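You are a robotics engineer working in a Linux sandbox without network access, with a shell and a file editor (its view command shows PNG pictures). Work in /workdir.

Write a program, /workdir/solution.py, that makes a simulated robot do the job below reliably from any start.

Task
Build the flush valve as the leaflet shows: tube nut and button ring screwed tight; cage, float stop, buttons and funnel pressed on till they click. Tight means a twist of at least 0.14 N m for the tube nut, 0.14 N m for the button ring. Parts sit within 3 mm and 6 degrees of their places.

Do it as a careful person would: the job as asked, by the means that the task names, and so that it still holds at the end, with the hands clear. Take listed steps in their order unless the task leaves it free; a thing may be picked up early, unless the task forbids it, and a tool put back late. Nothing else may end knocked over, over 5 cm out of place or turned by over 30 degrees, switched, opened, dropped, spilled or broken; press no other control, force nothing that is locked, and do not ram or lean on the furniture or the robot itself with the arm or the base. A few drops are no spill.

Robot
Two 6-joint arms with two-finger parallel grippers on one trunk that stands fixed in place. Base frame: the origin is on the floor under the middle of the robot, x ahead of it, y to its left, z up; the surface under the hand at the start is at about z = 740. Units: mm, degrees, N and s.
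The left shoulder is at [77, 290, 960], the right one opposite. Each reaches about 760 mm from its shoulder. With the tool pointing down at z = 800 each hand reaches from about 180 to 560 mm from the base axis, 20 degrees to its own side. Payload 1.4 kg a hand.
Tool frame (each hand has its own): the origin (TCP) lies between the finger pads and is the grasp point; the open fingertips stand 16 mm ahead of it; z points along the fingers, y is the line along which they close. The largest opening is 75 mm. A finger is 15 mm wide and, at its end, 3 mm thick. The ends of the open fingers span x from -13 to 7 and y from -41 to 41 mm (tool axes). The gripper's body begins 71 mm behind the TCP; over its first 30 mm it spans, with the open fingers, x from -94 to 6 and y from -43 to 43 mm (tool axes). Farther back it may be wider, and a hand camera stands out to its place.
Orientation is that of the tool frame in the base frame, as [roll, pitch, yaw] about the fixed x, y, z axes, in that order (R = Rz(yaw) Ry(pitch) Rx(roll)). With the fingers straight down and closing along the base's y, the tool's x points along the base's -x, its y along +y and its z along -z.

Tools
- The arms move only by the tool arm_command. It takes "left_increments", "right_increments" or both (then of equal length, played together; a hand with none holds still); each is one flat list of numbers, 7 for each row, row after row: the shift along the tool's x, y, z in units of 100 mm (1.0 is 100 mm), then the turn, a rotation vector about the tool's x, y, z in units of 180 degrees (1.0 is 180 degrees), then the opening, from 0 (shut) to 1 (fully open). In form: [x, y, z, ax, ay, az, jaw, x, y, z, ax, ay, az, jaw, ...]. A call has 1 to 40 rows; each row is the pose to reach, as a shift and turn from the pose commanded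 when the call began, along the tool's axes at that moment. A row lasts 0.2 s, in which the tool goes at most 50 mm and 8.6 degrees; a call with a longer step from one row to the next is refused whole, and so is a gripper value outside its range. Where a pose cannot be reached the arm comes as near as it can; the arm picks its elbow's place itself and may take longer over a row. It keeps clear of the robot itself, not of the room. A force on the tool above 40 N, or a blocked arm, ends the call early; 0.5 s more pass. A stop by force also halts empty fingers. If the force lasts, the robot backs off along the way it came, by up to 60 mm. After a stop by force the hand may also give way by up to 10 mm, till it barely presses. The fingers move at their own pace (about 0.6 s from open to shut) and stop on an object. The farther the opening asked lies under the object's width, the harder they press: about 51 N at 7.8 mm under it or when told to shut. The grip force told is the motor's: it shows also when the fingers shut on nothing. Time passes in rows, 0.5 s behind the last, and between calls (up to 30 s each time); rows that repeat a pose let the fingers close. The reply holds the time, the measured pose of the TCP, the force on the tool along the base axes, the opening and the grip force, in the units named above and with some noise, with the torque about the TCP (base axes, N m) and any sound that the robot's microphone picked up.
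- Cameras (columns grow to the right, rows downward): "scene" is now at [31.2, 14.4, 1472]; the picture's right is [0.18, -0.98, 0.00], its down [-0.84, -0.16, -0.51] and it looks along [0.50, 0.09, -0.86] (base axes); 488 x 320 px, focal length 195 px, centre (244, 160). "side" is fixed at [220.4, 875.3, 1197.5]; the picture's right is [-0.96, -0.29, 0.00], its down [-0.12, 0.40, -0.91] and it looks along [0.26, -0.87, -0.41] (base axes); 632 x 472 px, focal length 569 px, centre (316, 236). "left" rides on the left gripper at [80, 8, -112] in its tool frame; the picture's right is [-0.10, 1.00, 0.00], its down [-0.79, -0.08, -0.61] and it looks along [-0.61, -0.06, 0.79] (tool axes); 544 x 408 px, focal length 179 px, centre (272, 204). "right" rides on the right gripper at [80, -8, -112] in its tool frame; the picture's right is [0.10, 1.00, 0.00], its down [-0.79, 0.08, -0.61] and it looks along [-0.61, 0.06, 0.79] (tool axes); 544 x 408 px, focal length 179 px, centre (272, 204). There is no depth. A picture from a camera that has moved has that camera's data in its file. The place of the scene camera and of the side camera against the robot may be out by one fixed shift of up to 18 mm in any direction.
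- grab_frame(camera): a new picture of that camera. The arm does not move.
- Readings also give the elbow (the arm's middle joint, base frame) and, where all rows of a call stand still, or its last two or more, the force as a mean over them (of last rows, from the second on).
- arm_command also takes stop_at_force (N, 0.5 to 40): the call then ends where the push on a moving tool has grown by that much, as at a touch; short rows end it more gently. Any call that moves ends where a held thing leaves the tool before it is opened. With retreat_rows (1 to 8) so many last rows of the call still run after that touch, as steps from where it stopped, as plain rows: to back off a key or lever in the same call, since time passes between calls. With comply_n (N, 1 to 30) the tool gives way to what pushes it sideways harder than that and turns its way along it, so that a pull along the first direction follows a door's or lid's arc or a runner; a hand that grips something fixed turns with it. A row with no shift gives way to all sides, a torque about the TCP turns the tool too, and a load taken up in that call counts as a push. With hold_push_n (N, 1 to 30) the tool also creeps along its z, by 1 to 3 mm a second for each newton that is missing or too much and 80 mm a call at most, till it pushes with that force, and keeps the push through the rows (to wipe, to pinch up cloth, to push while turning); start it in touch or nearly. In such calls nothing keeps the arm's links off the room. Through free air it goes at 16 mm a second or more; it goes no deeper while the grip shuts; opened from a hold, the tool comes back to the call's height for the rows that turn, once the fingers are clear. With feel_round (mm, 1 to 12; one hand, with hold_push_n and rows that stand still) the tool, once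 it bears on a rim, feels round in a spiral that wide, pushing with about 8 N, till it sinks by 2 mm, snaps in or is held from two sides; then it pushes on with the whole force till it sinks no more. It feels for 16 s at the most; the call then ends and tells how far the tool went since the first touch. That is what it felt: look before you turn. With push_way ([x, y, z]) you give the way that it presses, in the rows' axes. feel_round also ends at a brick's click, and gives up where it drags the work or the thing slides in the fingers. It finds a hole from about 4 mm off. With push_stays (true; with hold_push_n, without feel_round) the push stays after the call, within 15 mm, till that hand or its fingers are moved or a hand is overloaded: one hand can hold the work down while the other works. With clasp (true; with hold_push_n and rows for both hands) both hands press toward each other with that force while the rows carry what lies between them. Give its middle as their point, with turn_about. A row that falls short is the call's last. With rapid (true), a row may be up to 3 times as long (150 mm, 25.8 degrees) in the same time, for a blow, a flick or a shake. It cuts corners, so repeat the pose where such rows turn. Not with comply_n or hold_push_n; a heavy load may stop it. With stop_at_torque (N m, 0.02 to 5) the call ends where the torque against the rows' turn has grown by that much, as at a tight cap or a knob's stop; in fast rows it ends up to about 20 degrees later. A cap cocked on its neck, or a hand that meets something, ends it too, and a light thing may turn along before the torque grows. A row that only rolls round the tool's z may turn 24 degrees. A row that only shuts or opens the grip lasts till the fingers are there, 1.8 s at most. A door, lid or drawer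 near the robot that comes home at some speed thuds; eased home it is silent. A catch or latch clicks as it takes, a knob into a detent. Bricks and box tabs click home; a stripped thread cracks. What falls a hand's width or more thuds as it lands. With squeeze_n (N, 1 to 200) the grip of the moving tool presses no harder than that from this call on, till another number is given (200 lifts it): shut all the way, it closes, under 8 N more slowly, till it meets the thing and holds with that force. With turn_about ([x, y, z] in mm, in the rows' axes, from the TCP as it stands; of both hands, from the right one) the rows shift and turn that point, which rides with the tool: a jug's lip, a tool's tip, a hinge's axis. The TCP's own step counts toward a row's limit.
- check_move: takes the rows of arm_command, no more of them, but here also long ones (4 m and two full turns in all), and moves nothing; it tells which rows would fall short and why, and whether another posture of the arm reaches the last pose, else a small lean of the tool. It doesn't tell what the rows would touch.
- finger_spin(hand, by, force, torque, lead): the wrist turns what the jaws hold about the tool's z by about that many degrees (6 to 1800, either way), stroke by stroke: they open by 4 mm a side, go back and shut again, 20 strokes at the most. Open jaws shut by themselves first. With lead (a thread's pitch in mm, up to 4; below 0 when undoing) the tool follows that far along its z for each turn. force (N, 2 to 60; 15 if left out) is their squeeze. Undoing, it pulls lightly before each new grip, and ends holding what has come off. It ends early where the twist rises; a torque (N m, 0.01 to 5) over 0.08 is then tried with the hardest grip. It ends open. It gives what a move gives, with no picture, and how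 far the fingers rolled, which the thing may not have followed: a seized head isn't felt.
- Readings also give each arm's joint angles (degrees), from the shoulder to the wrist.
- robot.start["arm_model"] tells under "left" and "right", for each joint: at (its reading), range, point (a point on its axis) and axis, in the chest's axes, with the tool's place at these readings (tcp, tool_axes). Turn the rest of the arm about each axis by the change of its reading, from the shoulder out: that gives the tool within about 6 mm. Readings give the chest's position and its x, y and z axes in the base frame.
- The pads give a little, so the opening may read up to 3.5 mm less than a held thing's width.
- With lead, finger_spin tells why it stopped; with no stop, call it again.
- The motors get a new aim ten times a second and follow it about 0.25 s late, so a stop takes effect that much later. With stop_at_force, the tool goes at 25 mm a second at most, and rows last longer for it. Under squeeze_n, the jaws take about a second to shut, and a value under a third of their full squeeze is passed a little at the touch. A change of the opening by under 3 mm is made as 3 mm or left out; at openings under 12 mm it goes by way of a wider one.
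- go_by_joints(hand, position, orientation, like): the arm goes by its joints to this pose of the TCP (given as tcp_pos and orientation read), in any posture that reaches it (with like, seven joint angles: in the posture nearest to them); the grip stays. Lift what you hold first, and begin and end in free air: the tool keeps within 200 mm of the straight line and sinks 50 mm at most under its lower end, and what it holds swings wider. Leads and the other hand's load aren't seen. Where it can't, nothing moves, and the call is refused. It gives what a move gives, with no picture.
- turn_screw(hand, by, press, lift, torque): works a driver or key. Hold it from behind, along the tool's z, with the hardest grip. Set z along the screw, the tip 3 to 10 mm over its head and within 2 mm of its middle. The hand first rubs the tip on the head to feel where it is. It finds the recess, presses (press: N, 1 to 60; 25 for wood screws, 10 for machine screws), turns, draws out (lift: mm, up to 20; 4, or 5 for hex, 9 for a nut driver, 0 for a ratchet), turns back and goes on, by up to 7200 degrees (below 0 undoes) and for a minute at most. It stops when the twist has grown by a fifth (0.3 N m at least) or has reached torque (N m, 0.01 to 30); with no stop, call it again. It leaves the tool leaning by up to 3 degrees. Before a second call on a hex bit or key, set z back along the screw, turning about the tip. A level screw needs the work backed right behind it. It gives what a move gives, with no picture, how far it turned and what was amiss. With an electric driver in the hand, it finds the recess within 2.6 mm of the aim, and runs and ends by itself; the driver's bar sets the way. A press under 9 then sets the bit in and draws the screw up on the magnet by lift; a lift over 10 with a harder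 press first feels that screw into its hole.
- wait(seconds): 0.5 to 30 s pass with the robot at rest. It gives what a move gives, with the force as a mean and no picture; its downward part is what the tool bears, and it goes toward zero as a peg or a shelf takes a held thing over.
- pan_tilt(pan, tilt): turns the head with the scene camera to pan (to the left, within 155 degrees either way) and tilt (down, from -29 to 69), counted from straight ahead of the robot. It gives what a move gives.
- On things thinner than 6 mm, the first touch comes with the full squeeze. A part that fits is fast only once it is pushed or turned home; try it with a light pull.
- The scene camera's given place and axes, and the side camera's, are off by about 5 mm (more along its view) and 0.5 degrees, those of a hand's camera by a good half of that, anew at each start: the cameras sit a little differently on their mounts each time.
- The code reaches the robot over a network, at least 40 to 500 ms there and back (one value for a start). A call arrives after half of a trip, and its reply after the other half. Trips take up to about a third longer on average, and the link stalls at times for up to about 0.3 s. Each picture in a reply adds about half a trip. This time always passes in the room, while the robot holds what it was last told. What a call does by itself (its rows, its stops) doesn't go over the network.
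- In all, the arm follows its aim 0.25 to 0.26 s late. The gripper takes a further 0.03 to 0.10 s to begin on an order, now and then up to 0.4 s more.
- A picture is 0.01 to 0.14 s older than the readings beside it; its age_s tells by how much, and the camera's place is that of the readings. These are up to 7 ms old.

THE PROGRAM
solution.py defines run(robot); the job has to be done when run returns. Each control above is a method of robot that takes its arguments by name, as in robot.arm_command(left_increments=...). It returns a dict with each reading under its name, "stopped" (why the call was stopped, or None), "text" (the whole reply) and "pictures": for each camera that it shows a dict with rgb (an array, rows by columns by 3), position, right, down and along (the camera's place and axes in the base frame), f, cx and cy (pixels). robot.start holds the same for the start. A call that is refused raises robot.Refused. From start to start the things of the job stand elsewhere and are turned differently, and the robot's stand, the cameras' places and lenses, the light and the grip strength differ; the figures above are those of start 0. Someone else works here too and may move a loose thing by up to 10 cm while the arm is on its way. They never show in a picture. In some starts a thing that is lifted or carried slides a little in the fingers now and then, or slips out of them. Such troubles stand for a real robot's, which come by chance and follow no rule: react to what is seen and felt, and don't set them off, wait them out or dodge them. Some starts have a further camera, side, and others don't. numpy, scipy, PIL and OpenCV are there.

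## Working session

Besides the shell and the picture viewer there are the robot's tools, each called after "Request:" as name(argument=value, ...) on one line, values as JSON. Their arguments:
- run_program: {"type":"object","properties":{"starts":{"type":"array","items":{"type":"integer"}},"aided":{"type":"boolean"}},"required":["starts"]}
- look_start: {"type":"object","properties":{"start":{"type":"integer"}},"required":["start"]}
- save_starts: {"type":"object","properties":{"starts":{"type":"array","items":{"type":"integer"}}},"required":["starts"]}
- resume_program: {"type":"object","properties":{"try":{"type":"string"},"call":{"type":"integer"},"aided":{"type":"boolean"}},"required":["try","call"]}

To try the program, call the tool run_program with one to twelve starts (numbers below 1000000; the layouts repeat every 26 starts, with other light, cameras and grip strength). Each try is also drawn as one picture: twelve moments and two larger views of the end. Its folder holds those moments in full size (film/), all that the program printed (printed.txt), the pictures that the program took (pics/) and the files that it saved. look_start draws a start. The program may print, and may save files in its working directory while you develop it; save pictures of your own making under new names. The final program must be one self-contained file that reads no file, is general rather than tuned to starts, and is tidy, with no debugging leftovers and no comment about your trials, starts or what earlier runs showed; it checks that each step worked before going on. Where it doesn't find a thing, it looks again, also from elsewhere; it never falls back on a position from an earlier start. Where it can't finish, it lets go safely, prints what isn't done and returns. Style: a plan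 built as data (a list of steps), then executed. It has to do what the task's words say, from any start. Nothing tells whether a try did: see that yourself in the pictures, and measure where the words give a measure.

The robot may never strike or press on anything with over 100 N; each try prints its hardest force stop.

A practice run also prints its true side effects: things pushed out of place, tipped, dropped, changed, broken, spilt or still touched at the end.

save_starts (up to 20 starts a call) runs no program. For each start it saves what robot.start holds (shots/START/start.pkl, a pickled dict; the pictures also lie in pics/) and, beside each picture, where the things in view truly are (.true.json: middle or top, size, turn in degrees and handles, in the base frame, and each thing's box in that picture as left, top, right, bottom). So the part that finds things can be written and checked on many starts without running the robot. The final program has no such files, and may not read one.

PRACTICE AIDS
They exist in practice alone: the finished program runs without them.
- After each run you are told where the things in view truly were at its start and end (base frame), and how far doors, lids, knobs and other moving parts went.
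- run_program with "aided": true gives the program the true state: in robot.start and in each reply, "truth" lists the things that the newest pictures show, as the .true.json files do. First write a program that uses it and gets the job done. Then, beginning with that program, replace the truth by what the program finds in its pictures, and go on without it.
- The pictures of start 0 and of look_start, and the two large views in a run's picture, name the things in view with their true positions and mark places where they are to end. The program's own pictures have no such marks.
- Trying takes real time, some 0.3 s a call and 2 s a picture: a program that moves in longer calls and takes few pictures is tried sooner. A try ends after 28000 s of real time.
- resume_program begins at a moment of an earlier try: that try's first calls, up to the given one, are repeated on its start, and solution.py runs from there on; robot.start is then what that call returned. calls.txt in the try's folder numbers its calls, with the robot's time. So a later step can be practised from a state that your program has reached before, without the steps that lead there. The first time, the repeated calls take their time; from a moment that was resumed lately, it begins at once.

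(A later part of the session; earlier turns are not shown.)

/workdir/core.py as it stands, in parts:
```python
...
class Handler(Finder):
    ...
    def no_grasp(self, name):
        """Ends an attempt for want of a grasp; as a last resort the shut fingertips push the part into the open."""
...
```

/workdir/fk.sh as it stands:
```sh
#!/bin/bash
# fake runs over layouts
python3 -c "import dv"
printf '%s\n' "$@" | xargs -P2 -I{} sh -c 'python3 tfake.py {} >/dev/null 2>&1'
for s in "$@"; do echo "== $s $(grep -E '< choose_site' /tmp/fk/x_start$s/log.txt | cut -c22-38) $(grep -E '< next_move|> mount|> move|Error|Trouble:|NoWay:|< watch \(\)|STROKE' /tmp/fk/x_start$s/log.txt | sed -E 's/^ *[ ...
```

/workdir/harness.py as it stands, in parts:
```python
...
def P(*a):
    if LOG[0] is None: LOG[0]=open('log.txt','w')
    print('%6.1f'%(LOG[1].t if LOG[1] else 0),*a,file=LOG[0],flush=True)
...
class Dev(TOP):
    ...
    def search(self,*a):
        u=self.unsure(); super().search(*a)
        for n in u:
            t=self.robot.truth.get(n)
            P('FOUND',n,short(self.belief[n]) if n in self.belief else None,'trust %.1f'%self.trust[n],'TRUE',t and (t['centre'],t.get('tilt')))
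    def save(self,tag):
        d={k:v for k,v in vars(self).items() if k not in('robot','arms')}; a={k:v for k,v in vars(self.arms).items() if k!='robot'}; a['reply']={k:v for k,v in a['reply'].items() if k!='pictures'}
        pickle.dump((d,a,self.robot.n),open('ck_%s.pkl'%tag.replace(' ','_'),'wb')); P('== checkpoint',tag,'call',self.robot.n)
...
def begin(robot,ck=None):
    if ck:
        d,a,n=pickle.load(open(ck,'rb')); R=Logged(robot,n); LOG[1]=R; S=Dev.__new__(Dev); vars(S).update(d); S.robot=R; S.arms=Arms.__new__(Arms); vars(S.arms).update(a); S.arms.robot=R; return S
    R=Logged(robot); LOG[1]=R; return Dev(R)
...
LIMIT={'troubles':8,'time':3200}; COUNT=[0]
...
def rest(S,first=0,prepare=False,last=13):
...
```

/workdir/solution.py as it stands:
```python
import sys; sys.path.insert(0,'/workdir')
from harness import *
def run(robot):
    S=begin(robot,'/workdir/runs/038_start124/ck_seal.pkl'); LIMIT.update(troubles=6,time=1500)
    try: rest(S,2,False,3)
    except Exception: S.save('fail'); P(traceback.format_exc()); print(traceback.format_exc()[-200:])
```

```bash
cd /workdir && cp sol_v1.py solution.py; grep -E 'FOUND|> seize|> tumble|Trouble|squeeze_n|> travel.*T\(.*7[5-9]|PRINT' runs/040_start124/log.txt | cut -c1-150
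```

```text
1246.6 > travel left T(567,218,842;yaw -75 tilt 179)
1264.5 FOUND seal T(416,90,756;yaw -33 tilt 145) trust 2.5 TRUE ([419.0, 92.0, 751.0], 147)
1264.5 > tumble seal
1264.5 > seize right seal G(h1.9 l-135) 165.00
1280.3     #704 arm r rows 1 {'squeeze_n': 200} 212.4 -458.4 1000.2 F 0 -1 0 M -0.03 0.02 -0.01 jaw 59.9 0.0  
1291.0     #711 arm r rows 1 {'squeeze_n': 35} 418.8 100.9 774.4 F -1 -2 -0 M -0.07 0.00 0.01 jaw 22.4 30.7  
1292.4 > travel right T(398,-78,812;yaw -41 tilt 113)
1305.8     #717 arm r rows 1 {'squeeze_n': 200} 397.7 -65.7 818.7 F -0 1 -1 M 0.01 0.00 -0.01 jaw 56.6 0.0  
1316.2 > travel right T(578,-227,872;yaw 75 tilt 168)
1321.1 > travel right T(324,-235,839;yaw 135 tilt 179)
1325.0 FOUND seal T(385,-64,740;yaw -0 tilt 0) trust 1.8 TRUE ([392.0, -65.0, 747.0], 0)
1325.0 > seize left seal G(h10 l-15) -150.00
1329.2 > travel left T(381,-67,784;yaw 30 tilt 165) 31
1330.2     #729 arm l rows 1 {'squeeze_n': 200} 200.0 446.2 1003.4 F 1 0 -0 M -0.02 0.00 0.00 jaw 31.1 0.1  
1344.9     #747 arm l rows 1 {'squeeze_n': 200} 384.6 -71.5 763.3 F -2 3 1 M -0.06 0.02 0.02 jaw 17.4 7.4  
1346.3 > travel left T(373,108,848;yaw 179 tilt 165)
1386.8     #782 arm l rows 1 {'squeeze_n': 200} 378.1 104.4 780.6 F 1 -1 -1 M 0.09 -0.10 0.05 jaw 27.4 0.0  
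1400.3 PRINT UNDONE [] calls 788 cpu 32
```

```bash
cd /workdir && cat > exp_resume.py <<'EOF'
import sys; sys.path.insert(0,'/workdir')
from harness import *
def run(robot):
    S=begin(robot,'/workdir/runs/038_start124/ck_seal.pkl'); LIMIT.update(troubles=6,time=1700)
    try:
        S.whim=1; S.search('seal')
        try: S.no_grasp('seal')
        except Trouble: pass
        rest(S,2,False,3)
    except Exception: S.save('fail'); P(traceback.format_exc()); print(traceback.format_exc()[-200:])
EOF
cp exp_resume.py solution.py
```

```text
(no output)
```

Request:
resume_program(try="038_start124", call=687, aided=true)

```text
start 124: the program ran to its end; ended at 1388 s after 94 calls; force stops 0; side effects: none; picture: runs/041_start124/film.png
truly, at the start (base frame, mm): valve foot middle [602.0, 217.0, 790.0], turned -28.0 degrees; valve seal middle [444.0, -150.0, 747.0], turned -59.0 degrees; valve piston middle [462.0, 26.0, 774.0], turned 93.0 degrees; ring float middle [380.0, 290.0, 755.0], turned 130.0 degrees; overflow tube middle [617.0, -325.0, 807.0], turned -87.0 degrees; side float middle [686.0, 91.0, 754.0], turned -144.0 degrees; valve cover middle [587.0, -200.0, 755.0], turned 16.0 degrees; tube nut middle [340.0, -158.0, 747.0], turned -121.0 degrees; valve cage middle [589.0, 49.0, 768.0], turned 172.0 degrees; float stop middle [500.0, -51.0, 748.0], turned 101.0 degrees; button ring middle [397.0, -332.0, 747.0], turned -100.0 degrees; large flush button middle [497.0, -439.0, 749.0], turned 3.0 degrees; small flush button middle [401.0, -212.0, 747.0], turned -143.0 degrees; overflow funnel middle [460.0, -510.0, 753.0], turned 56.0 degrees
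truly, at the end (base frame, mm): valve foot middle [374.0, 116.0, 790.0], turned 90.0 degrees; valve seal middle [374.0, 106.0, 763.0], turned 115.0 degrees; valve piston middle [357.0, -422.0, 774.0], turned -104.0 degrees; ring float middle [380.0, 290.0, 755.0], turned 130.0 degrees; overflow tube middle [375.0, 170.0, 823.0], turned -46.0 degrees; side float middle [686.0, 91.0, 754.0], turned -144.0 degrees; valve cover middle [587.0, -200.0, 755.0], turned 16.0 degrees; tube nut middle [374.0, 171.0, 772.0], turned -166.0 degrees; valve cage middle [589.0, 49.0, 768.0], turned 172.0 degrees; float stop middle [500.0, -51.0, 748.0], turned 101.0 degrees; button ring middle [397.0, -332.0, 747.0], turned -100.0 degrees; large flush button middle [497.0, -439.0, 749.0], turned 3.0 degrees; small flush button middle [401.0, -212.0, 747.0], turned -143.0 degrees; overflow funnel middle [460.0, -510.0, 753.0], turned 56.0 degrees
1388 UNDONE [] calls 781 cpu 31
```

```bash
cd /workdir && cp sol_v1.py solution.py; grep -E 'FOUND|> seize|> tumble|Trouble|squeeze_n|> travel.*T\(.*7[5-9]|PRINT' runs/041_start124/log.txt | cut -c1-150
```

```text
1246.5 > travel left T(567,218,842;yaw -75 tilt 179)
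1253.0 > travel left T(598,234,859;yaw -75 tilt 168)
1255.4 FOUND seal T(416,90,757;yaw -31 tilt 145) trust 2.0 TRUE ([419.0, 92.0, 751.0], 147)
1266.2     #701 arm l rows 1 {'squeeze_n': 200} 603.2 239.5 859.5 F -1 -0 0 M 0.00 -0.05 -0.01 jaw 0.0 25.9  
1287.3 FOUND seal T(436,125,754;yaw 180 tilt 180) trust 1.9 TRUE ([445.0, 128.0, 750.0], 149)
1287.3 > tumble seal
1287.3 > seize left seal G(h1.9 l-130) -75.00
1287.3 > travel left T(437,131,784;yaw 75 tilt 130) 60
1292.7     #715 arm l rows 1 {'squeeze_n': 200} 568.5 95.0 831.4 F -0 -0 -0 M 0.00 0.02 0.00 jaw 60.5 0.1  
1301.5     #723 arm l rows 1 {'squeeze_n': 35} 443.6 131.8 762.1 F 0 -0 1 M 0.00 0.02 0.01 jaw 22.4 30.4  
1315.8     #729 arm l rows 1 {'squeeze_n': 200} 473.1 305.6 806.7 F 1 0 -0 M -0.02 -0.01 0.01 jaw 56.3 0.0  
1317.2 > travel left T(554,468,835;yaw -45 tilt 179)
1322.6 > travel left T(536,507,838;yaw -45 tilt 179)
1324.9 FOUND seal T(464,321,740;yaw 0 tilt 0) trust 1.7 TRUE ([468.0, 322.0, 747.0], 0)
1324.9 > seize left seal G(h10 l-15) -75.00
1324.9 > travel left T(466,317,784;yaw 105 tilt 165) 31
1327.3     #738 arm l rows 1 {'squeeze_n': 200} 530.8 513.8 837.0 F 3 2 0 M 0.01 0.02 0.03 jaw 31.4 0.1  
1340.1     #747 arm l rows 1 {'squeeze_n': 200} 468.3 319.0 759.7 F -0 -0 0 M -0.02 0.03 0.00 jaw 18.2 14.9  
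1341.6 > travel left T(372,108,849;yaw 178 tilt 165)
1374.5     #775 arm l rows 1 {'squeeze_n': 200} 375.3 104.2 780.4 F -2 1 -0 M -0.02 -0.06 0.01 jaw 27.2 0.0  
1387.9 PRINT UNDONE [] calls 781 cpu 31
```

```bash
cd /workdir; cat > exp_resume.py <<'EOF'
import sys; sys.path.insert(0,'/workdir')
from harness import *
def run(robot):
    S=begin(robot,'/workdir/runs/038_start123/ck_nut.pkl'); LIMIT.update(troubles=6,time=1700)
    try: rest(S,2,False,3)
    except Exception: S.save('fail'); P(traceback.format_exc()); print(traceback.format_exc()[-200:])
EOF
cp exp_resume.py solution.py
```

```text
(no output)
```

Request:
resume_program(try="038_start123", call=502, aided=true)

```text
start 123: the program ran to its end; ended at 876 s after 73 calls; force stops 0; side effects: none; picture: runs/042_start123/film.png
truly, at the start (base frame, mm): valve foot middle [477.0, -118.0, 790.0], turned -130.0 degrees; valve seal middle [336.0, 152.0, 747.0], turned 126.0 degrees; valve piston middle [266.0, 315.0, 774.0], turned -119.0 degrees; ring float middle [268.0, 49.0, 755.0], turned -132.0 degrees; overflow tube middle [350.0, -290.0, 807.0], turned -104.0 degrees; side float middle [396.0, 36.0, 754.0], turned 128.0 degrees; valve cover middle [529.0, -403.0, 755.0], turned 84.0 degrees; tube nut middle [439.0, -280.0, 747.0], turned -47.0 degrees; valve cage middle [485.0, 256.0, 768.0], turned 144.0 degrees; float stop middle [276.0, -142.0, 748.0], turned 39.0 degrees; button ring middle [266.0, -366.0, 747.0], turned -33.0 degrees; large flush button middle [216.0, -232.0, 749.0], turned -5.0 degrees; small flush button middle [312.0, -44.0, 747.0], turned -51.0 degrees; overflow funnel middle [325.0, -231.0, 753.0], turned -176.0 degrees
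truly, at the end (base frame, mm): valve foot middle [311.0, 36.0, 790.0], turned 86.0 degrees; valve seal middle [311.0, 26.0, 763.0], turned 41.0 degrees; valve piston middle [266.0, 315.0, 774.0], turned -119.0 degrees; ring float middle [464.0, -3.0, 755.0], turned 104.0 degrees; overflow tube middle [315.0, 90.0, 823.0], turned -87.0 degrees; side float middle [396.0, 36.0, 754.0], turned 128.0 degrees; valve cover middle [529.0, -403.0, 755.0], turned 84.0 degrees; tube nut middle [315.0, 90.0, 772.0], turned 20.0 degrees; valve cage middle [485.0, 256.0, 768.0], turned 144.0 degrees; float stop middle [276.0, -142.0, 748.0], turned 39.0 degrees; button ring middle [266.0, -366.0, 747.0], turned -33.0 degrees; large flush button middle [216.0, -232.0, 749.0], turned -5.0 degrees; small flush button middle [336.0, -154.0, 747.0], turned 89.0 degrees; overflow funnel middle [325.0, -231.0, 753.0], turned -176.0 degrees
876 UNDONE [] calls 575 cpu 11
```

```bash
cd /workdir && cp sol_v1.py solution.py; grep -E 'FOUND|> seize|> tumble|Trouble|squeeze_n|> travel.*T\(.*7[5-9]|PRINT' runs/042_start123/log.txt | cut -c1-150
```

```text
   0.0 > seize left seal G(h10 l-15) -45.00
   0.0 > travel left T(353,187,784;yaw 135 tilt 165) 31
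 779.9     #504 arm l rows 1 {'squeeze_n': 200} 312.7 94.8 932.6 F -2 0 -1 M -0.07 -0.03 -0.04 jaw 31.0 0.0  
 792.6     #512 arm l rows 1 {'squeeze_n': 200} 349.0 176.8 759.7 F -3 1 1 M 0.04 -0.04 0.00 jaw 16.0 1.2  
 795.0     #514 arm l rows 1 {'squeeze_n': 200} 350.9 176.0 760.8 F 1 -0 -0 M -0.01 -0.01 -0.04 jaw 27.2 0.2  
 796.6 > seize left seal G(h10 l-15) 90.00
 796.6 > travel left T(350,195,784;yaw -90 tilt 165) 31
 798.7     #516 arm l rows 1 {'squeeze_n': 200} 353.1 175.0 798.1 F -0 0 -0 M -0.02 -0.02 0.00 jaw 31.0 0.1  
 814.5     #530 arm l rows 1 {'squeeze_n': 200} 354.5 186.6 764.3 F 0 0 0 M 0.02 0.01 -0.01 jaw 17.0 11.8  
 822.3 > travel left T(316,32,848;yaw 177 tilt 165)
 861.1     #568 arm l rows 1 {'squeeze_n': 200} 312.2 20.4 779.0 F 1 -1 -0 M 0.01 0.01 0.01 jaw 27.2 0.0  
 876.2 PRINT UNDONE [] calls 575 cpu 11
```

```bash
cd /workdir && python3 -c "import dv"; awk 'length>120' core.py; python3 -m pyflakes core.py 2>&1 | head; ./fk.sh 19 20 | cut -c1-400; cp core.py solution.py; cp core.py sol_v2.py; rm -rf src_v2; cp -r src src_v2; head -30 solution.py
```

```text
python3.13: No module named pyflakes
== 19 T(355,-75,740;yaw |side float l0T |small button r90T |foot  r0T |tube r5 |nut r-30 STROKE right G(h9.5 l-25) ((30.0), (-90.0)) |seal r-15 |piston l0 |ring float r10 |cage l65T r10 |side float r0 |float stop r5 NW |cover r10 |button ring r0 STROKE right G(h9.5 l5) ((135.0), (-15.0)) |small button r85T l-40 |large button r-10 |funnel r5 
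== 20 T(370,105,740;yaw |piston  l10T |foot  l-10T |tube r30 |nut l-25 STROKE left G(h9.5 l-25) ((105.0), (-30.0)) |seal r-30 |piston l10 |ring float l10 |cage l-45T l5 |side float l45T l0 |float stop r10 |cover r20 |button ring r20 STROKE left G(h9.5 l5) ((15.0), (-135.0)) |small button r90T r-40 |large button r15 |funnel r0T l5 
"""Builds the flush valve with two soft arms.

The hand cameras follow the edges of the parts.  One Kalman filter holds the poses of all parts and
the errors of both arms, so every picture also calibrates the arm that took it.  Grips, viewpoints and
paths are chosen by a search against a collision model.  PLAN lists the steps; run() executes them.
Units: mm, degrees (radians inside the filter), N.  Poses are 4 x 4 matrices.
"""
from contextlib import suppress
from copy import copy
from dataclasses import dataclass
from functools import cached_property, lru_cache
from itertools import islice, product

import cv2
import numpy as np
from scipy.spatial import ConvexHull
from scipy.spatial.transform import Rotation

cv2.setNumThreads(1)
rad, deg, norm = np.radians, np.degrees, np.linalg.norm
TABLE = 739.8
SIDE = {'left': 1, 'right': -1}
OTHER = {'left': 'right', 'right': 'left'}


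# ---------------------------------------------------------------- poses

def shift(x=0.0, y=0.0, z=0.0):
    x, y, z = np.broadcast_arrays(x, y, z)
    T = np.tile(np.eye(4), x.shape + (1, 1))
```

Request:
run_program(starts=[125,126,127,128,129,130,131])

```text
start 125: the program ran to its end; ended at 1502 s after 1091 calls; force stops 0; side effects: none; picture: runs/043_start125/film.png
truly, at the start (base frame, mm): valve foot middle [459.0, 70.0, 790.0], turned 104.0 degrees; valve seal middle [414.0, 221.0, 747.0], turned 62.0 degrees; valve piston middle [485.0, 444.0, 774.0], turned 57.0 degrees; ring float middle [329.0, 47.0, 755.0], turned 146.0 degrees; overflow tube middle [568.0, -26.0, 807.0], turned -119.0 degrees; side float middle [512.0, 253.0, 754.0], turned -77.0 degrees; valve cover middle [337.0, -192.0, 755.0], turned 90.0 degrees; tube nut middle [258.0, -237.0, 747.0], turned 41.0 degrees; valve cage middle [373.0, 405.0, 768.0], turned 70.0 degrees; float stop middle [416.0, 334.0, 748.0], turned -50.0 degrees; button ring middle [353.0, -308.0, 747.0], turned 60.0 degrees; large flush button middle [363.0, -11.0, 749.0], turned 174.0 degrees; small flush button middle [422.0, -89.0, 747.0], turned 61.0 degrees; overflow funnel middle [549.0, -277.0, 753.0], turned 104.0 degrees; leaflet middle [738.0, -15.0, 873.0], turned -93.0 degrees
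truly, at the end (base frame, mm): valve foot middle [339.0, 57.0, 790.0], turned 78.0 degrees; valve seal middle [337.0, 49.0, 763.0], turned 125.0 degrees; valve piston middle [337.0, 49.0, 804.0], turned -105.0 degrees; ring float middle [336.0, 50.0, 789.0], turned -161.0 degrees; overflow tube middle [351.0, 111.0, 823.0], turned -170.0 degrees; side float middle [326.0, -1.0, 804.0], turned 89.0 degrees; valve cover middle [343.0, 74.0, 864.0], turned 77.0 degrees; tube nut middle [350.0, 111.0, 772.0], turned -81.0 degrees; valve cage middle [337.0, 49.0, 806.0], turned 45.0 degrees; float stop middle [326.0, 0.0, 837.0], turned 144.0 degrees; button ring middle [337.0, 49.0, 870.0], turned 57.0 degrees; large flush button middle [334.0, 39.0, 880.0], turned 147.0 degrees; small flush button middle [339.0, 60.0, 880.0], turned -50.0 degrees; overflow funnel middle [350.0, 111.0, 891.0], turned -172.0 degrees
The nut is tight at 0.50 N m.
The cage has clicked.
The float stop has clicked.
The button ring is tight at 0.41 N m.
The small button has clicked.
The large button has clicked.
The funnel has clicked.
The valve is built.

start 126: the program ran to its end; ended at 1800 s after 1238 calls; force stops 0; side effects: none; picture: runs/043_start126/film.png
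truly, at the start (base frame, mm): valve foot middle [401.0, 263.0, 790.0], turned -68.0 degrees; valve seal middle [547.0, 265.0, 747.0], turned 16.0 degrees; valve piston middle [627.0, 259.0, 774.0], turned -148.0 degrees; ring float middle [576.0, 396.0, 755.0], turned 17.0 degrees; overflow tube middle [518.0, -10.0, 807.0], turned -69.0 degrees; side float middle [558.0, 464.0, 754.0], turned -34.0 degrees; valve cover middle [517.0, -334.0, 755.0], turned -76.0 degrees; tube nut middle [550.0, 76.0, 747.0], turned -71.0 degrees; valve cage middle [734.0, 363.0, 768.0], turned 157.0 degrees; float stop middle [406.0, 403.0, 748.0], turned -173.0 degrees; button ring middle [439.0, -138.0, 747.0], turned 153.0 degrees; large flush button middle [446.0, 58.0, 749.0], turned 40.0 degrees; small flush button middle [504.0, -187.0, 747.0], turned -176.0 degrees; overflow funnel middle [666.0, 140.0, 753.0], turned -106.0 degrees
truly, at the end (base frame, mm): valve foot middle [369.0, 116.0, 790.0], turned 82.0 degrees; valve seal middle [368.0, 108.0, 763.0], turned 118.0 degrees; valve piston middle [367.0, 108.0, 804.0], turned -135.0 degrees; ring float middle [367.0, 108.0, 789.0], turned -107.0 degrees; overflow tube middle [376.0, 171.0, 823.0], turned -142.0 degrees; side float middle [360.0, 58.0, 804.0], turned -56.0 degrees; valve cover middle [371.0, 134.0, 864.0], turned 82.0 degrees; tube nut middle [376.0, 171.0, 772.0], turned -76.0 degrees; valve cage middle [367.0, 108.0, 806.0], turned 70.0 degrees; float stop middle [361.0, 58.0, 837.0], turned 15.0 degrees; button ring middle [367.0, 108.0, 870.0], turned -132.0 degrees; large flush button middle [365.0, 98.0, 880.0], turned -94.0 degrees; small flush button middle [369.0, 120.0, 880.0], turned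 -142.0 degrees; overflow funnel middle [376.0, 171.0, 891.0], turned -72.0 degrees
The nut is tight at 0.58 N m.
The cage has clicked.
The float stop has clicked.
The button ring is tight at 0.39 N m.
The small button has clicked.
The large button has clicked.
The funnel has clicked.
The valve is built.

start 127: the program ran to its end; ended at 1596 s after 1076 calls; force stops 0; side effects: none; picture: runs/043_start127/film.png
truly, at the start (base frame, mm): valve foot middle [563.0, -182.0, 790.0], turned 37.0 degrees; valve seal middle [663.0, -6.0, 747.0], turned 120.0 degrees; valve piston middle [695.0, 256.0, 774.0], turned 103.0 degrees; ring float middle [579.0, 203.0, 755.0], turned -107.0 degrees; overflow tube middle [446.0, -295.0, 807.0], turned -150.0 degrees; side float middle [500.0, -43.0, 754.0], turned 62.0 degrees; valve cover middle [454.0, -136.0, 755.0], turned -148.0 degrees; tube nut middle [419.0, 38.0, 747.0], turned -114.0 degrees; valve cage middle [527.0, 60.0, 768.0], turned -158.0 degrees; float stop middle [572.0, -46.0, 748.0], turned 84.0 degrees; button ring middle [293.0, -206.0, 747.0], turned -37.0 degrees; large flush button middle [494.0, -282.0, 749.0], turned -132.0 degrees; small flush button middle [338.0, -11.0, 747.0], turned 130.0 degrees; overflow funnel middle [321.0, -334.0, 753.0], turned -40.0 degrees
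truly, at the end (base frame, mm): valve foot middle [318.0, -101.0, 790.0], turned -104.0 degrees; valve seal middle [320.0, -92.0, 763.0], turned -139.0 degrees; valve piston middle [320.0, -93.0, 804.0], turned -4.0 degrees; ring float middle [319.0, -93.0, 789.0], turned 149.0 degrees; overflow tube middle [304.0, -155.0, 823.0], turned -126.0 degrees; side float middle [332.0, -44.0, 804.0], turned 6.0 degrees; valve cover middle [314.0, -117.0, 864.0], turned -103.0 degrees; tube nut middle [305.0, -154.0, 772.0], turned 1.0 degrees; valve cage middle [320.0, -92.0, 806.0], turned -38.0 degrees; float stop middle [332.0, -44.0, 837.0], turned -80.0 degrees; button ring middle [320.0, -92.0, 870.0], turned -153.0 degrees; large flush button middle [322.0, -82.0, 880.0], turned -4.0 degrees; small flush button middle [317.0, -103.0, 880.0], turned -31.0 degrees; overflow funnel middle [305.0, -154.0, 891.0], turned -103.0 degrees
The nut is tight at 0.52 N m.
The cage has clicked.
The float stop has clicked.
The button ring is tight at 0.39 N m.
The small button has clicked.
The large button has clicked.
The funnel has clicked.
The valve is built.

start 128: the program ran to its end; ended at 1759 s after 1131 calls; force stops 0; side effects: none; picture: runs/043_start128/film.png
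truly, at the start (base frame, mm): valve foot middle [460.0, 34.0, 790.0], turned 83.0 degrees; valve seal middle [354.0, -2.0, 747.0], turned 45.0 degrees; valve piston middle [257.0, 457.0, 774.0], turned -146.0 degrees; ring float middle [532.0, 188.0, 755.0], turned -92.0 degrees; overflow tube middle [544.0, -76.0, 807.0], turned -115.0 degrees; side float middle [472.0, 286.0, 754.0], turned 115.0 degrees; valve cover middle [494.0, -355.0, 755.0], turned -48.0 degrees; tube nut middle [345.0, 128.0, 747.0], turned -126.0 degrees; valve cage middle [377.0, 256.0, 768.0], turned -134.0 degrees; float stop middle [459.0, 378.0, 748.0], turned 166.0 degrees; button ring middle [333.0, -154.0, 747.0], turned 53.0 degrees; large flush button middle [443.0, 168.0, 749.0], turned -139.0 degrees; small flush button middle [362.0, -235.0, 747.0], turned 129.0 degrees; overflow funnel middle [431.0, -215.0, 753.0], turned -64.0 degrees
truly, at the end (base frame, mm): valve foot middle [328.0, -59.0, 790.0], turned -98.0 degrees; valve seal middle [329.0, -50.0, 763.0], turned 60.0 degrees; valve piston middle [329.0, -50.0, 804.0], turned -106.0 degrees; ring float middle [328.0, -51.0, 789.0], turned -161.0 degrees; overflow tube middle [321.0, -113.0, 823.0], turned -176.0 degrees; side float middle [336.0, -1.0, 804.0], turned 91.0 degrees; valve cover middle [326.0, -76.0, 864.0], turned -96.0 degrees; tube nut middle [321.0, -113.0, 772.0], turned -155.0 degrees; valve cage middle [329.0, -50.0, 806.0], turned -106.0 degrees; float stop middle [336.0, 0.0, 837.0], turned 28.0 degrees; button ring middle [328.0, -50.0, 870.0], turned -6.0 degrees; large flush button middle [329.0, -40.0, 880.0], turned -100.0 degrees; small flush button middle [327.0, -62.0, 880.0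], turned 68.0 degrees; overflow funnel middle [321.0, -113.0, 891.0], turned 164.0 degrees
The nut is tight at 0.48 N m.
The cage has clicked.
The float stop has clicked.
The button ring is tight at 0.37 N m.
The small button has clicked.
The large button has clicked.
The funnel has clicked.
The valve is built.

start 129: the program ran to its end; ended at 1693 s after 1268 calls; force stops 0; side effects: none; picture: runs/043_start129/film.png
truly, at the start (base frame, mm): valve foot middle [599.0, -11.0, 790.0], turned 89.0 degrees; valve seal middle [434.0, 299.0, 747.0], turned -153.0 degrees; valve piston middle [389.0, 517.0, 774.0], turned -38.0 degrees; ring float middle [329.0, 19.0, 755.0], turned -179.0 degrees; overflow tube middle [568.0, -173.0, 807.0], turned -72.0 degrees; side float middle [545.0, 192.0, 754.0], turned -127.0 degrees; valve cover middle [436.0, 16.0, 755.0], turned 61.0 degrees; tube nut middle [333.0, 169.0, 747.0], turned 129.0 degrees; valve cage middle [559.0, 405.0, 768.0], turned -171.0 degrees; float stop middle [402.0, 149.0, 748.0], turned -5.0 degrees; button ring middle [303.0, -115.0, 747.0], turned 37.0 degrees; large flush button middle [580.0, -283.0, 749.0], turned -111.0 degrees; small flush button middle [452.0, -111.0, 747.0], turned -177.0 degrees; overflow funnel middle [351.0, -208.0, 753.0], turned -77.0 degrees
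truly, at the end (base frame, mm): valve foot middle [319.0, 50.0, 790.0], turned 78.0 degrees; valve seal middle [318.0, 41.0, 763.0], turned -104.0 degrees; valve piston middle [317.0, 41.0, 804.0], turned 99.0 degrees; ring float middle [318.0, 41.0, 789.0], turned 127.0 degrees; overflow tube middle [331.0, 104.0, 823.0], turned -74.0 degrees; side float middle [307.0, -7.0, 804.0], turned -133.0 degrees; valve cover middle [323.0, 67.0, 864.0], turned 77.0 degrees; tube nut middle [331.0, 103.0, 772.0], turned 79.0 degrees; valve cage middle [317.0, 41.0, 806.0], turned 72.0 degrees; float stop middle [307.0, -8.0, 837.0], turned -94.0 degrees; button ring middle [317.0, 41.0, 870.0], turned -45.0 degrees; large flush button middle [315.0, 32.0, 880.0], turned 41.0 degrees; small flush button middle [320.0, 53.0, 880.0], turned -44.0 degrees; overflow funnel middle [331.0, 104.0, 891.0], turned -60.0 degrees
The nut is tight at 0.48 N m.
The cage has clicked.
The float stop has clicked.
The button ring is tight at 0.35 N m.
The small button has clicked.
The large button has clicked.
The funnel has clicked.
The valve is built.

start 130: the program ran to its end; ended at 1627 s after 1252 calls; force stops 0; side effects: none; picture: runs/043_start130/film.png
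truly, at the start (base frame, mm): valve foot middle [476.0, 56.0, 790.0], turned 112.0 degrees; valve seal middle [358.0, 65.0, 747.0], turned -155.0 degrees; valve piston middle [435.0, 307.0, 774.0], turned -91.0 degrees; ring float middle [594.0, -76.0, 755.0], turned -170.0 degrees; overflow tube middle [491.0, -247.0, 807.0], turned -72.0 degrees; side float middle [372.0, 205.0, 754.0], turned 9.0 degrees; valve cover middle [617.0, -345.0, 755.0], turned -175.0 degrees; tube nut middle [546.0, -171.0, 747.0], turned 103.0 degrees; valve cage middle [533.0, 282.0, 768.0], turned 119.0 degrees; float stop middle [439.0, 440.0, 748.0], turned 47.0 degrees; button ring middle [401.0, -280.0, 747.0], turned 12.0 degrees; large flush button middle [604.0, 68.0, 749.0], turned -151.0 degrees; small flush button middle [379.0, -187.0, 747.0], turned -9.0 degrees; overflow funnel middle [730.0, -237.0, 753.0], turned -49.0 degrees
truly, at the end (base frame, mm): valve foot middle [382.0, 60.0, 790.0], turned 82.0 degrees; valve seal middle [380.0, 51.0, 763.0], turned -117.0 degrees; valve piston middle [380.0, 51.0, 804.0], turned 166.0 degrees; ring float middle [380.0, 50.0, 789.0], turned -137.0 degrees; overflow tube middle [389.0, 114.0, 823.0], turned 32.0 degrees; side float middle [373.0, 2.0, 804.0], turned -136.0 degrees; valve cover middle [384.0, 77.0, 864.0], turned 81.0 degrees; tube nut middle [389.0, 114.0, 772.0], turned 144.0 degrees; valve cage middle [380.0, 51.0, 806.0], turned 5.0 degrees; float stop middle [373.0, 1.0, 837.0], turned -84.0 degrees; button ring middle [379.0, 51.0, 870.0], turned 19.0 degrees; large flush button middle [378.0, 41.0, 880.0], turned 148.0 degrees; small flush button middle [381.0, 63.0, 880.0], turned -55.0 degrees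; overflow funnel middle [389.0, 114.0, 891.0], turned -36.0 degrees
The nut is tight at 0.49 N m.
The cage has clicked.
The float stop has clicked.
The button ring is tight at 0.43 N m.
The small button has clicked.
The large button has clicked.
The funnel has clicked.
The valve is built.

start 131: the program ran to its end; ended at 1799 s after 1027 calls; force stops 0; side effects: none; picture: runs/043_start131/film.png
truly, at the start (base frame, mm): valve foot middle [487.0, -53.0, 790.0], turned 89.0 degrees; valve seal middle [415.0, 79.0, 747.0], turned 35.0 degrees; valve piston middle [589.0, 240.0, 774.0], turned 112.0 degrees; ring float middle [299.0, -40.0, 755.0], turned -25.0 degrees; overflow tube middle [493.0, -258.0, 807.0], turned -94.0 degrees; side float middle [311.0, 207.0, 754.0], turned -119.0 degrees; valve cover middle [301.0, -242.0, 755.0], turned 80.0 degrees; tube nut middle [386.0, -207.0, 747.0], turned 53.0 degrees; valve cage middle [431.0, 199.0, 768.0], turned -107.0 degrees; float stop middle [262.0, 42.0, 748.0], turned -90.0 degrees; button ring middle [440.0, -407.0, 747.0], turned 142.0 degrees; large flush button middle [370.0, -490.0, 749.0], turned 126.0 degrees; small flush button middle [421.0, -80.0, 747.0], turned 78.0 degrees; overflow funnel middle [291.0, -475.0, 753.0], turned 124.0 degrees
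truly, at the end (base frame, mm): valve foot middle [319.0, -54.0, 790.0], turned -100.0 degrees; valve seal middle [320.0, -46.0, 763.0], turned 78.0 degrees; valve piston middle [320.0, -46.0, 804.0], turned 1.0 degrees; ring float middle [321.0, -46.0, 789.0], turned -28.0 degrees; overflow tube middle [309.0, -109.0, 823.0], turned -43.0 degrees; side float middle [329.0, 4.0, 804.0], turned -52.0 degrees; valve cover middle [316.0, -71.0, 864.0], turned -99.0 degrees; tube nut middle [309.0, -109.0, 772.0], turned 24.0 degrees; valve cage middle [320.0, -46.0, 806.0], turned -34.0 degrees; float stop middle [329.0, 4.0, 837.0], turned 65.0 degrees; button ring middle [320.0, -45.0, 870.0], turned -110.0 degrees; large flush button middle [321.0, -36.0, 880.0], turned 166.0 degrees; small flush button middle [318.0, -57.0, 880.0], turned -45.0 degrees; overflow funnel middle [309.0, -109.0, 891.0], turned -179.0 degrees
The nut is tight at 0.44 N m.
The cage has clicked.
The float stop has clicked.
The button ring is tight at 0.39 N m.
The small button has clicked.
The large button has clicked.
The funnel has clicked.
The valve is built.
```

View /workdir/runs/043_start127/film.png

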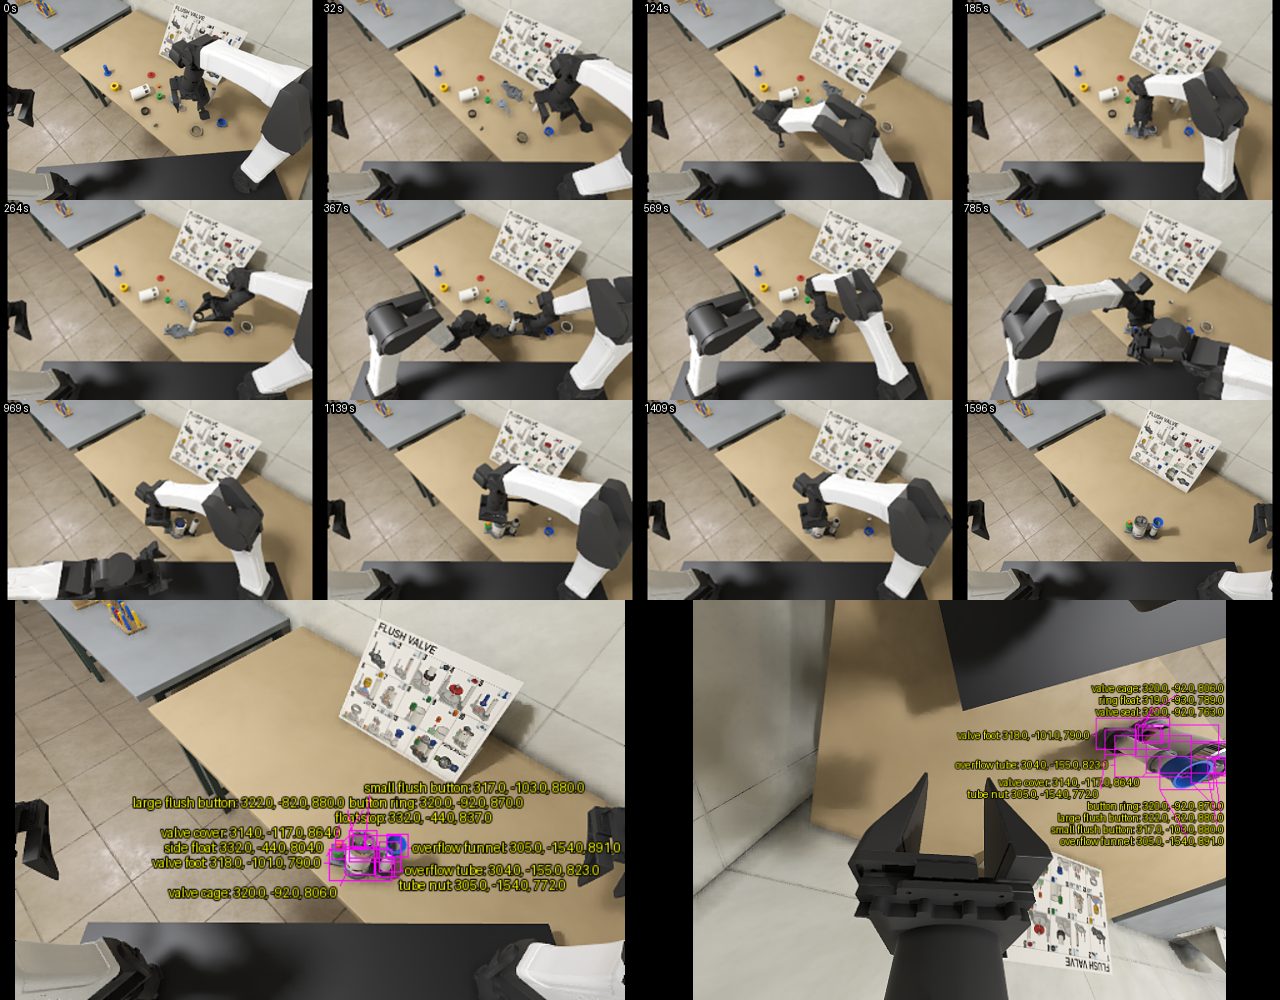

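```bash
cd /workdir; cmp solution.py sol_v2.py && echo same; ls runs/043_start127 runs/043_start127/film; df -h . | tail -1
```

```text
same
runs/043_start127:
calls.txt
film
film.png
pics
printed.txt
solution.py

runs/043_start127/film:
00_0s.png
01_32s.png
02_124s.png
03_185s.png
04_264s.png
05_367s.png
06_569s.png
07_785s.png
08_969s.png
09_1139s.png
10_1409s.png
11_1596s.png
/dev/vda        252G   42G   40G  52% /
```

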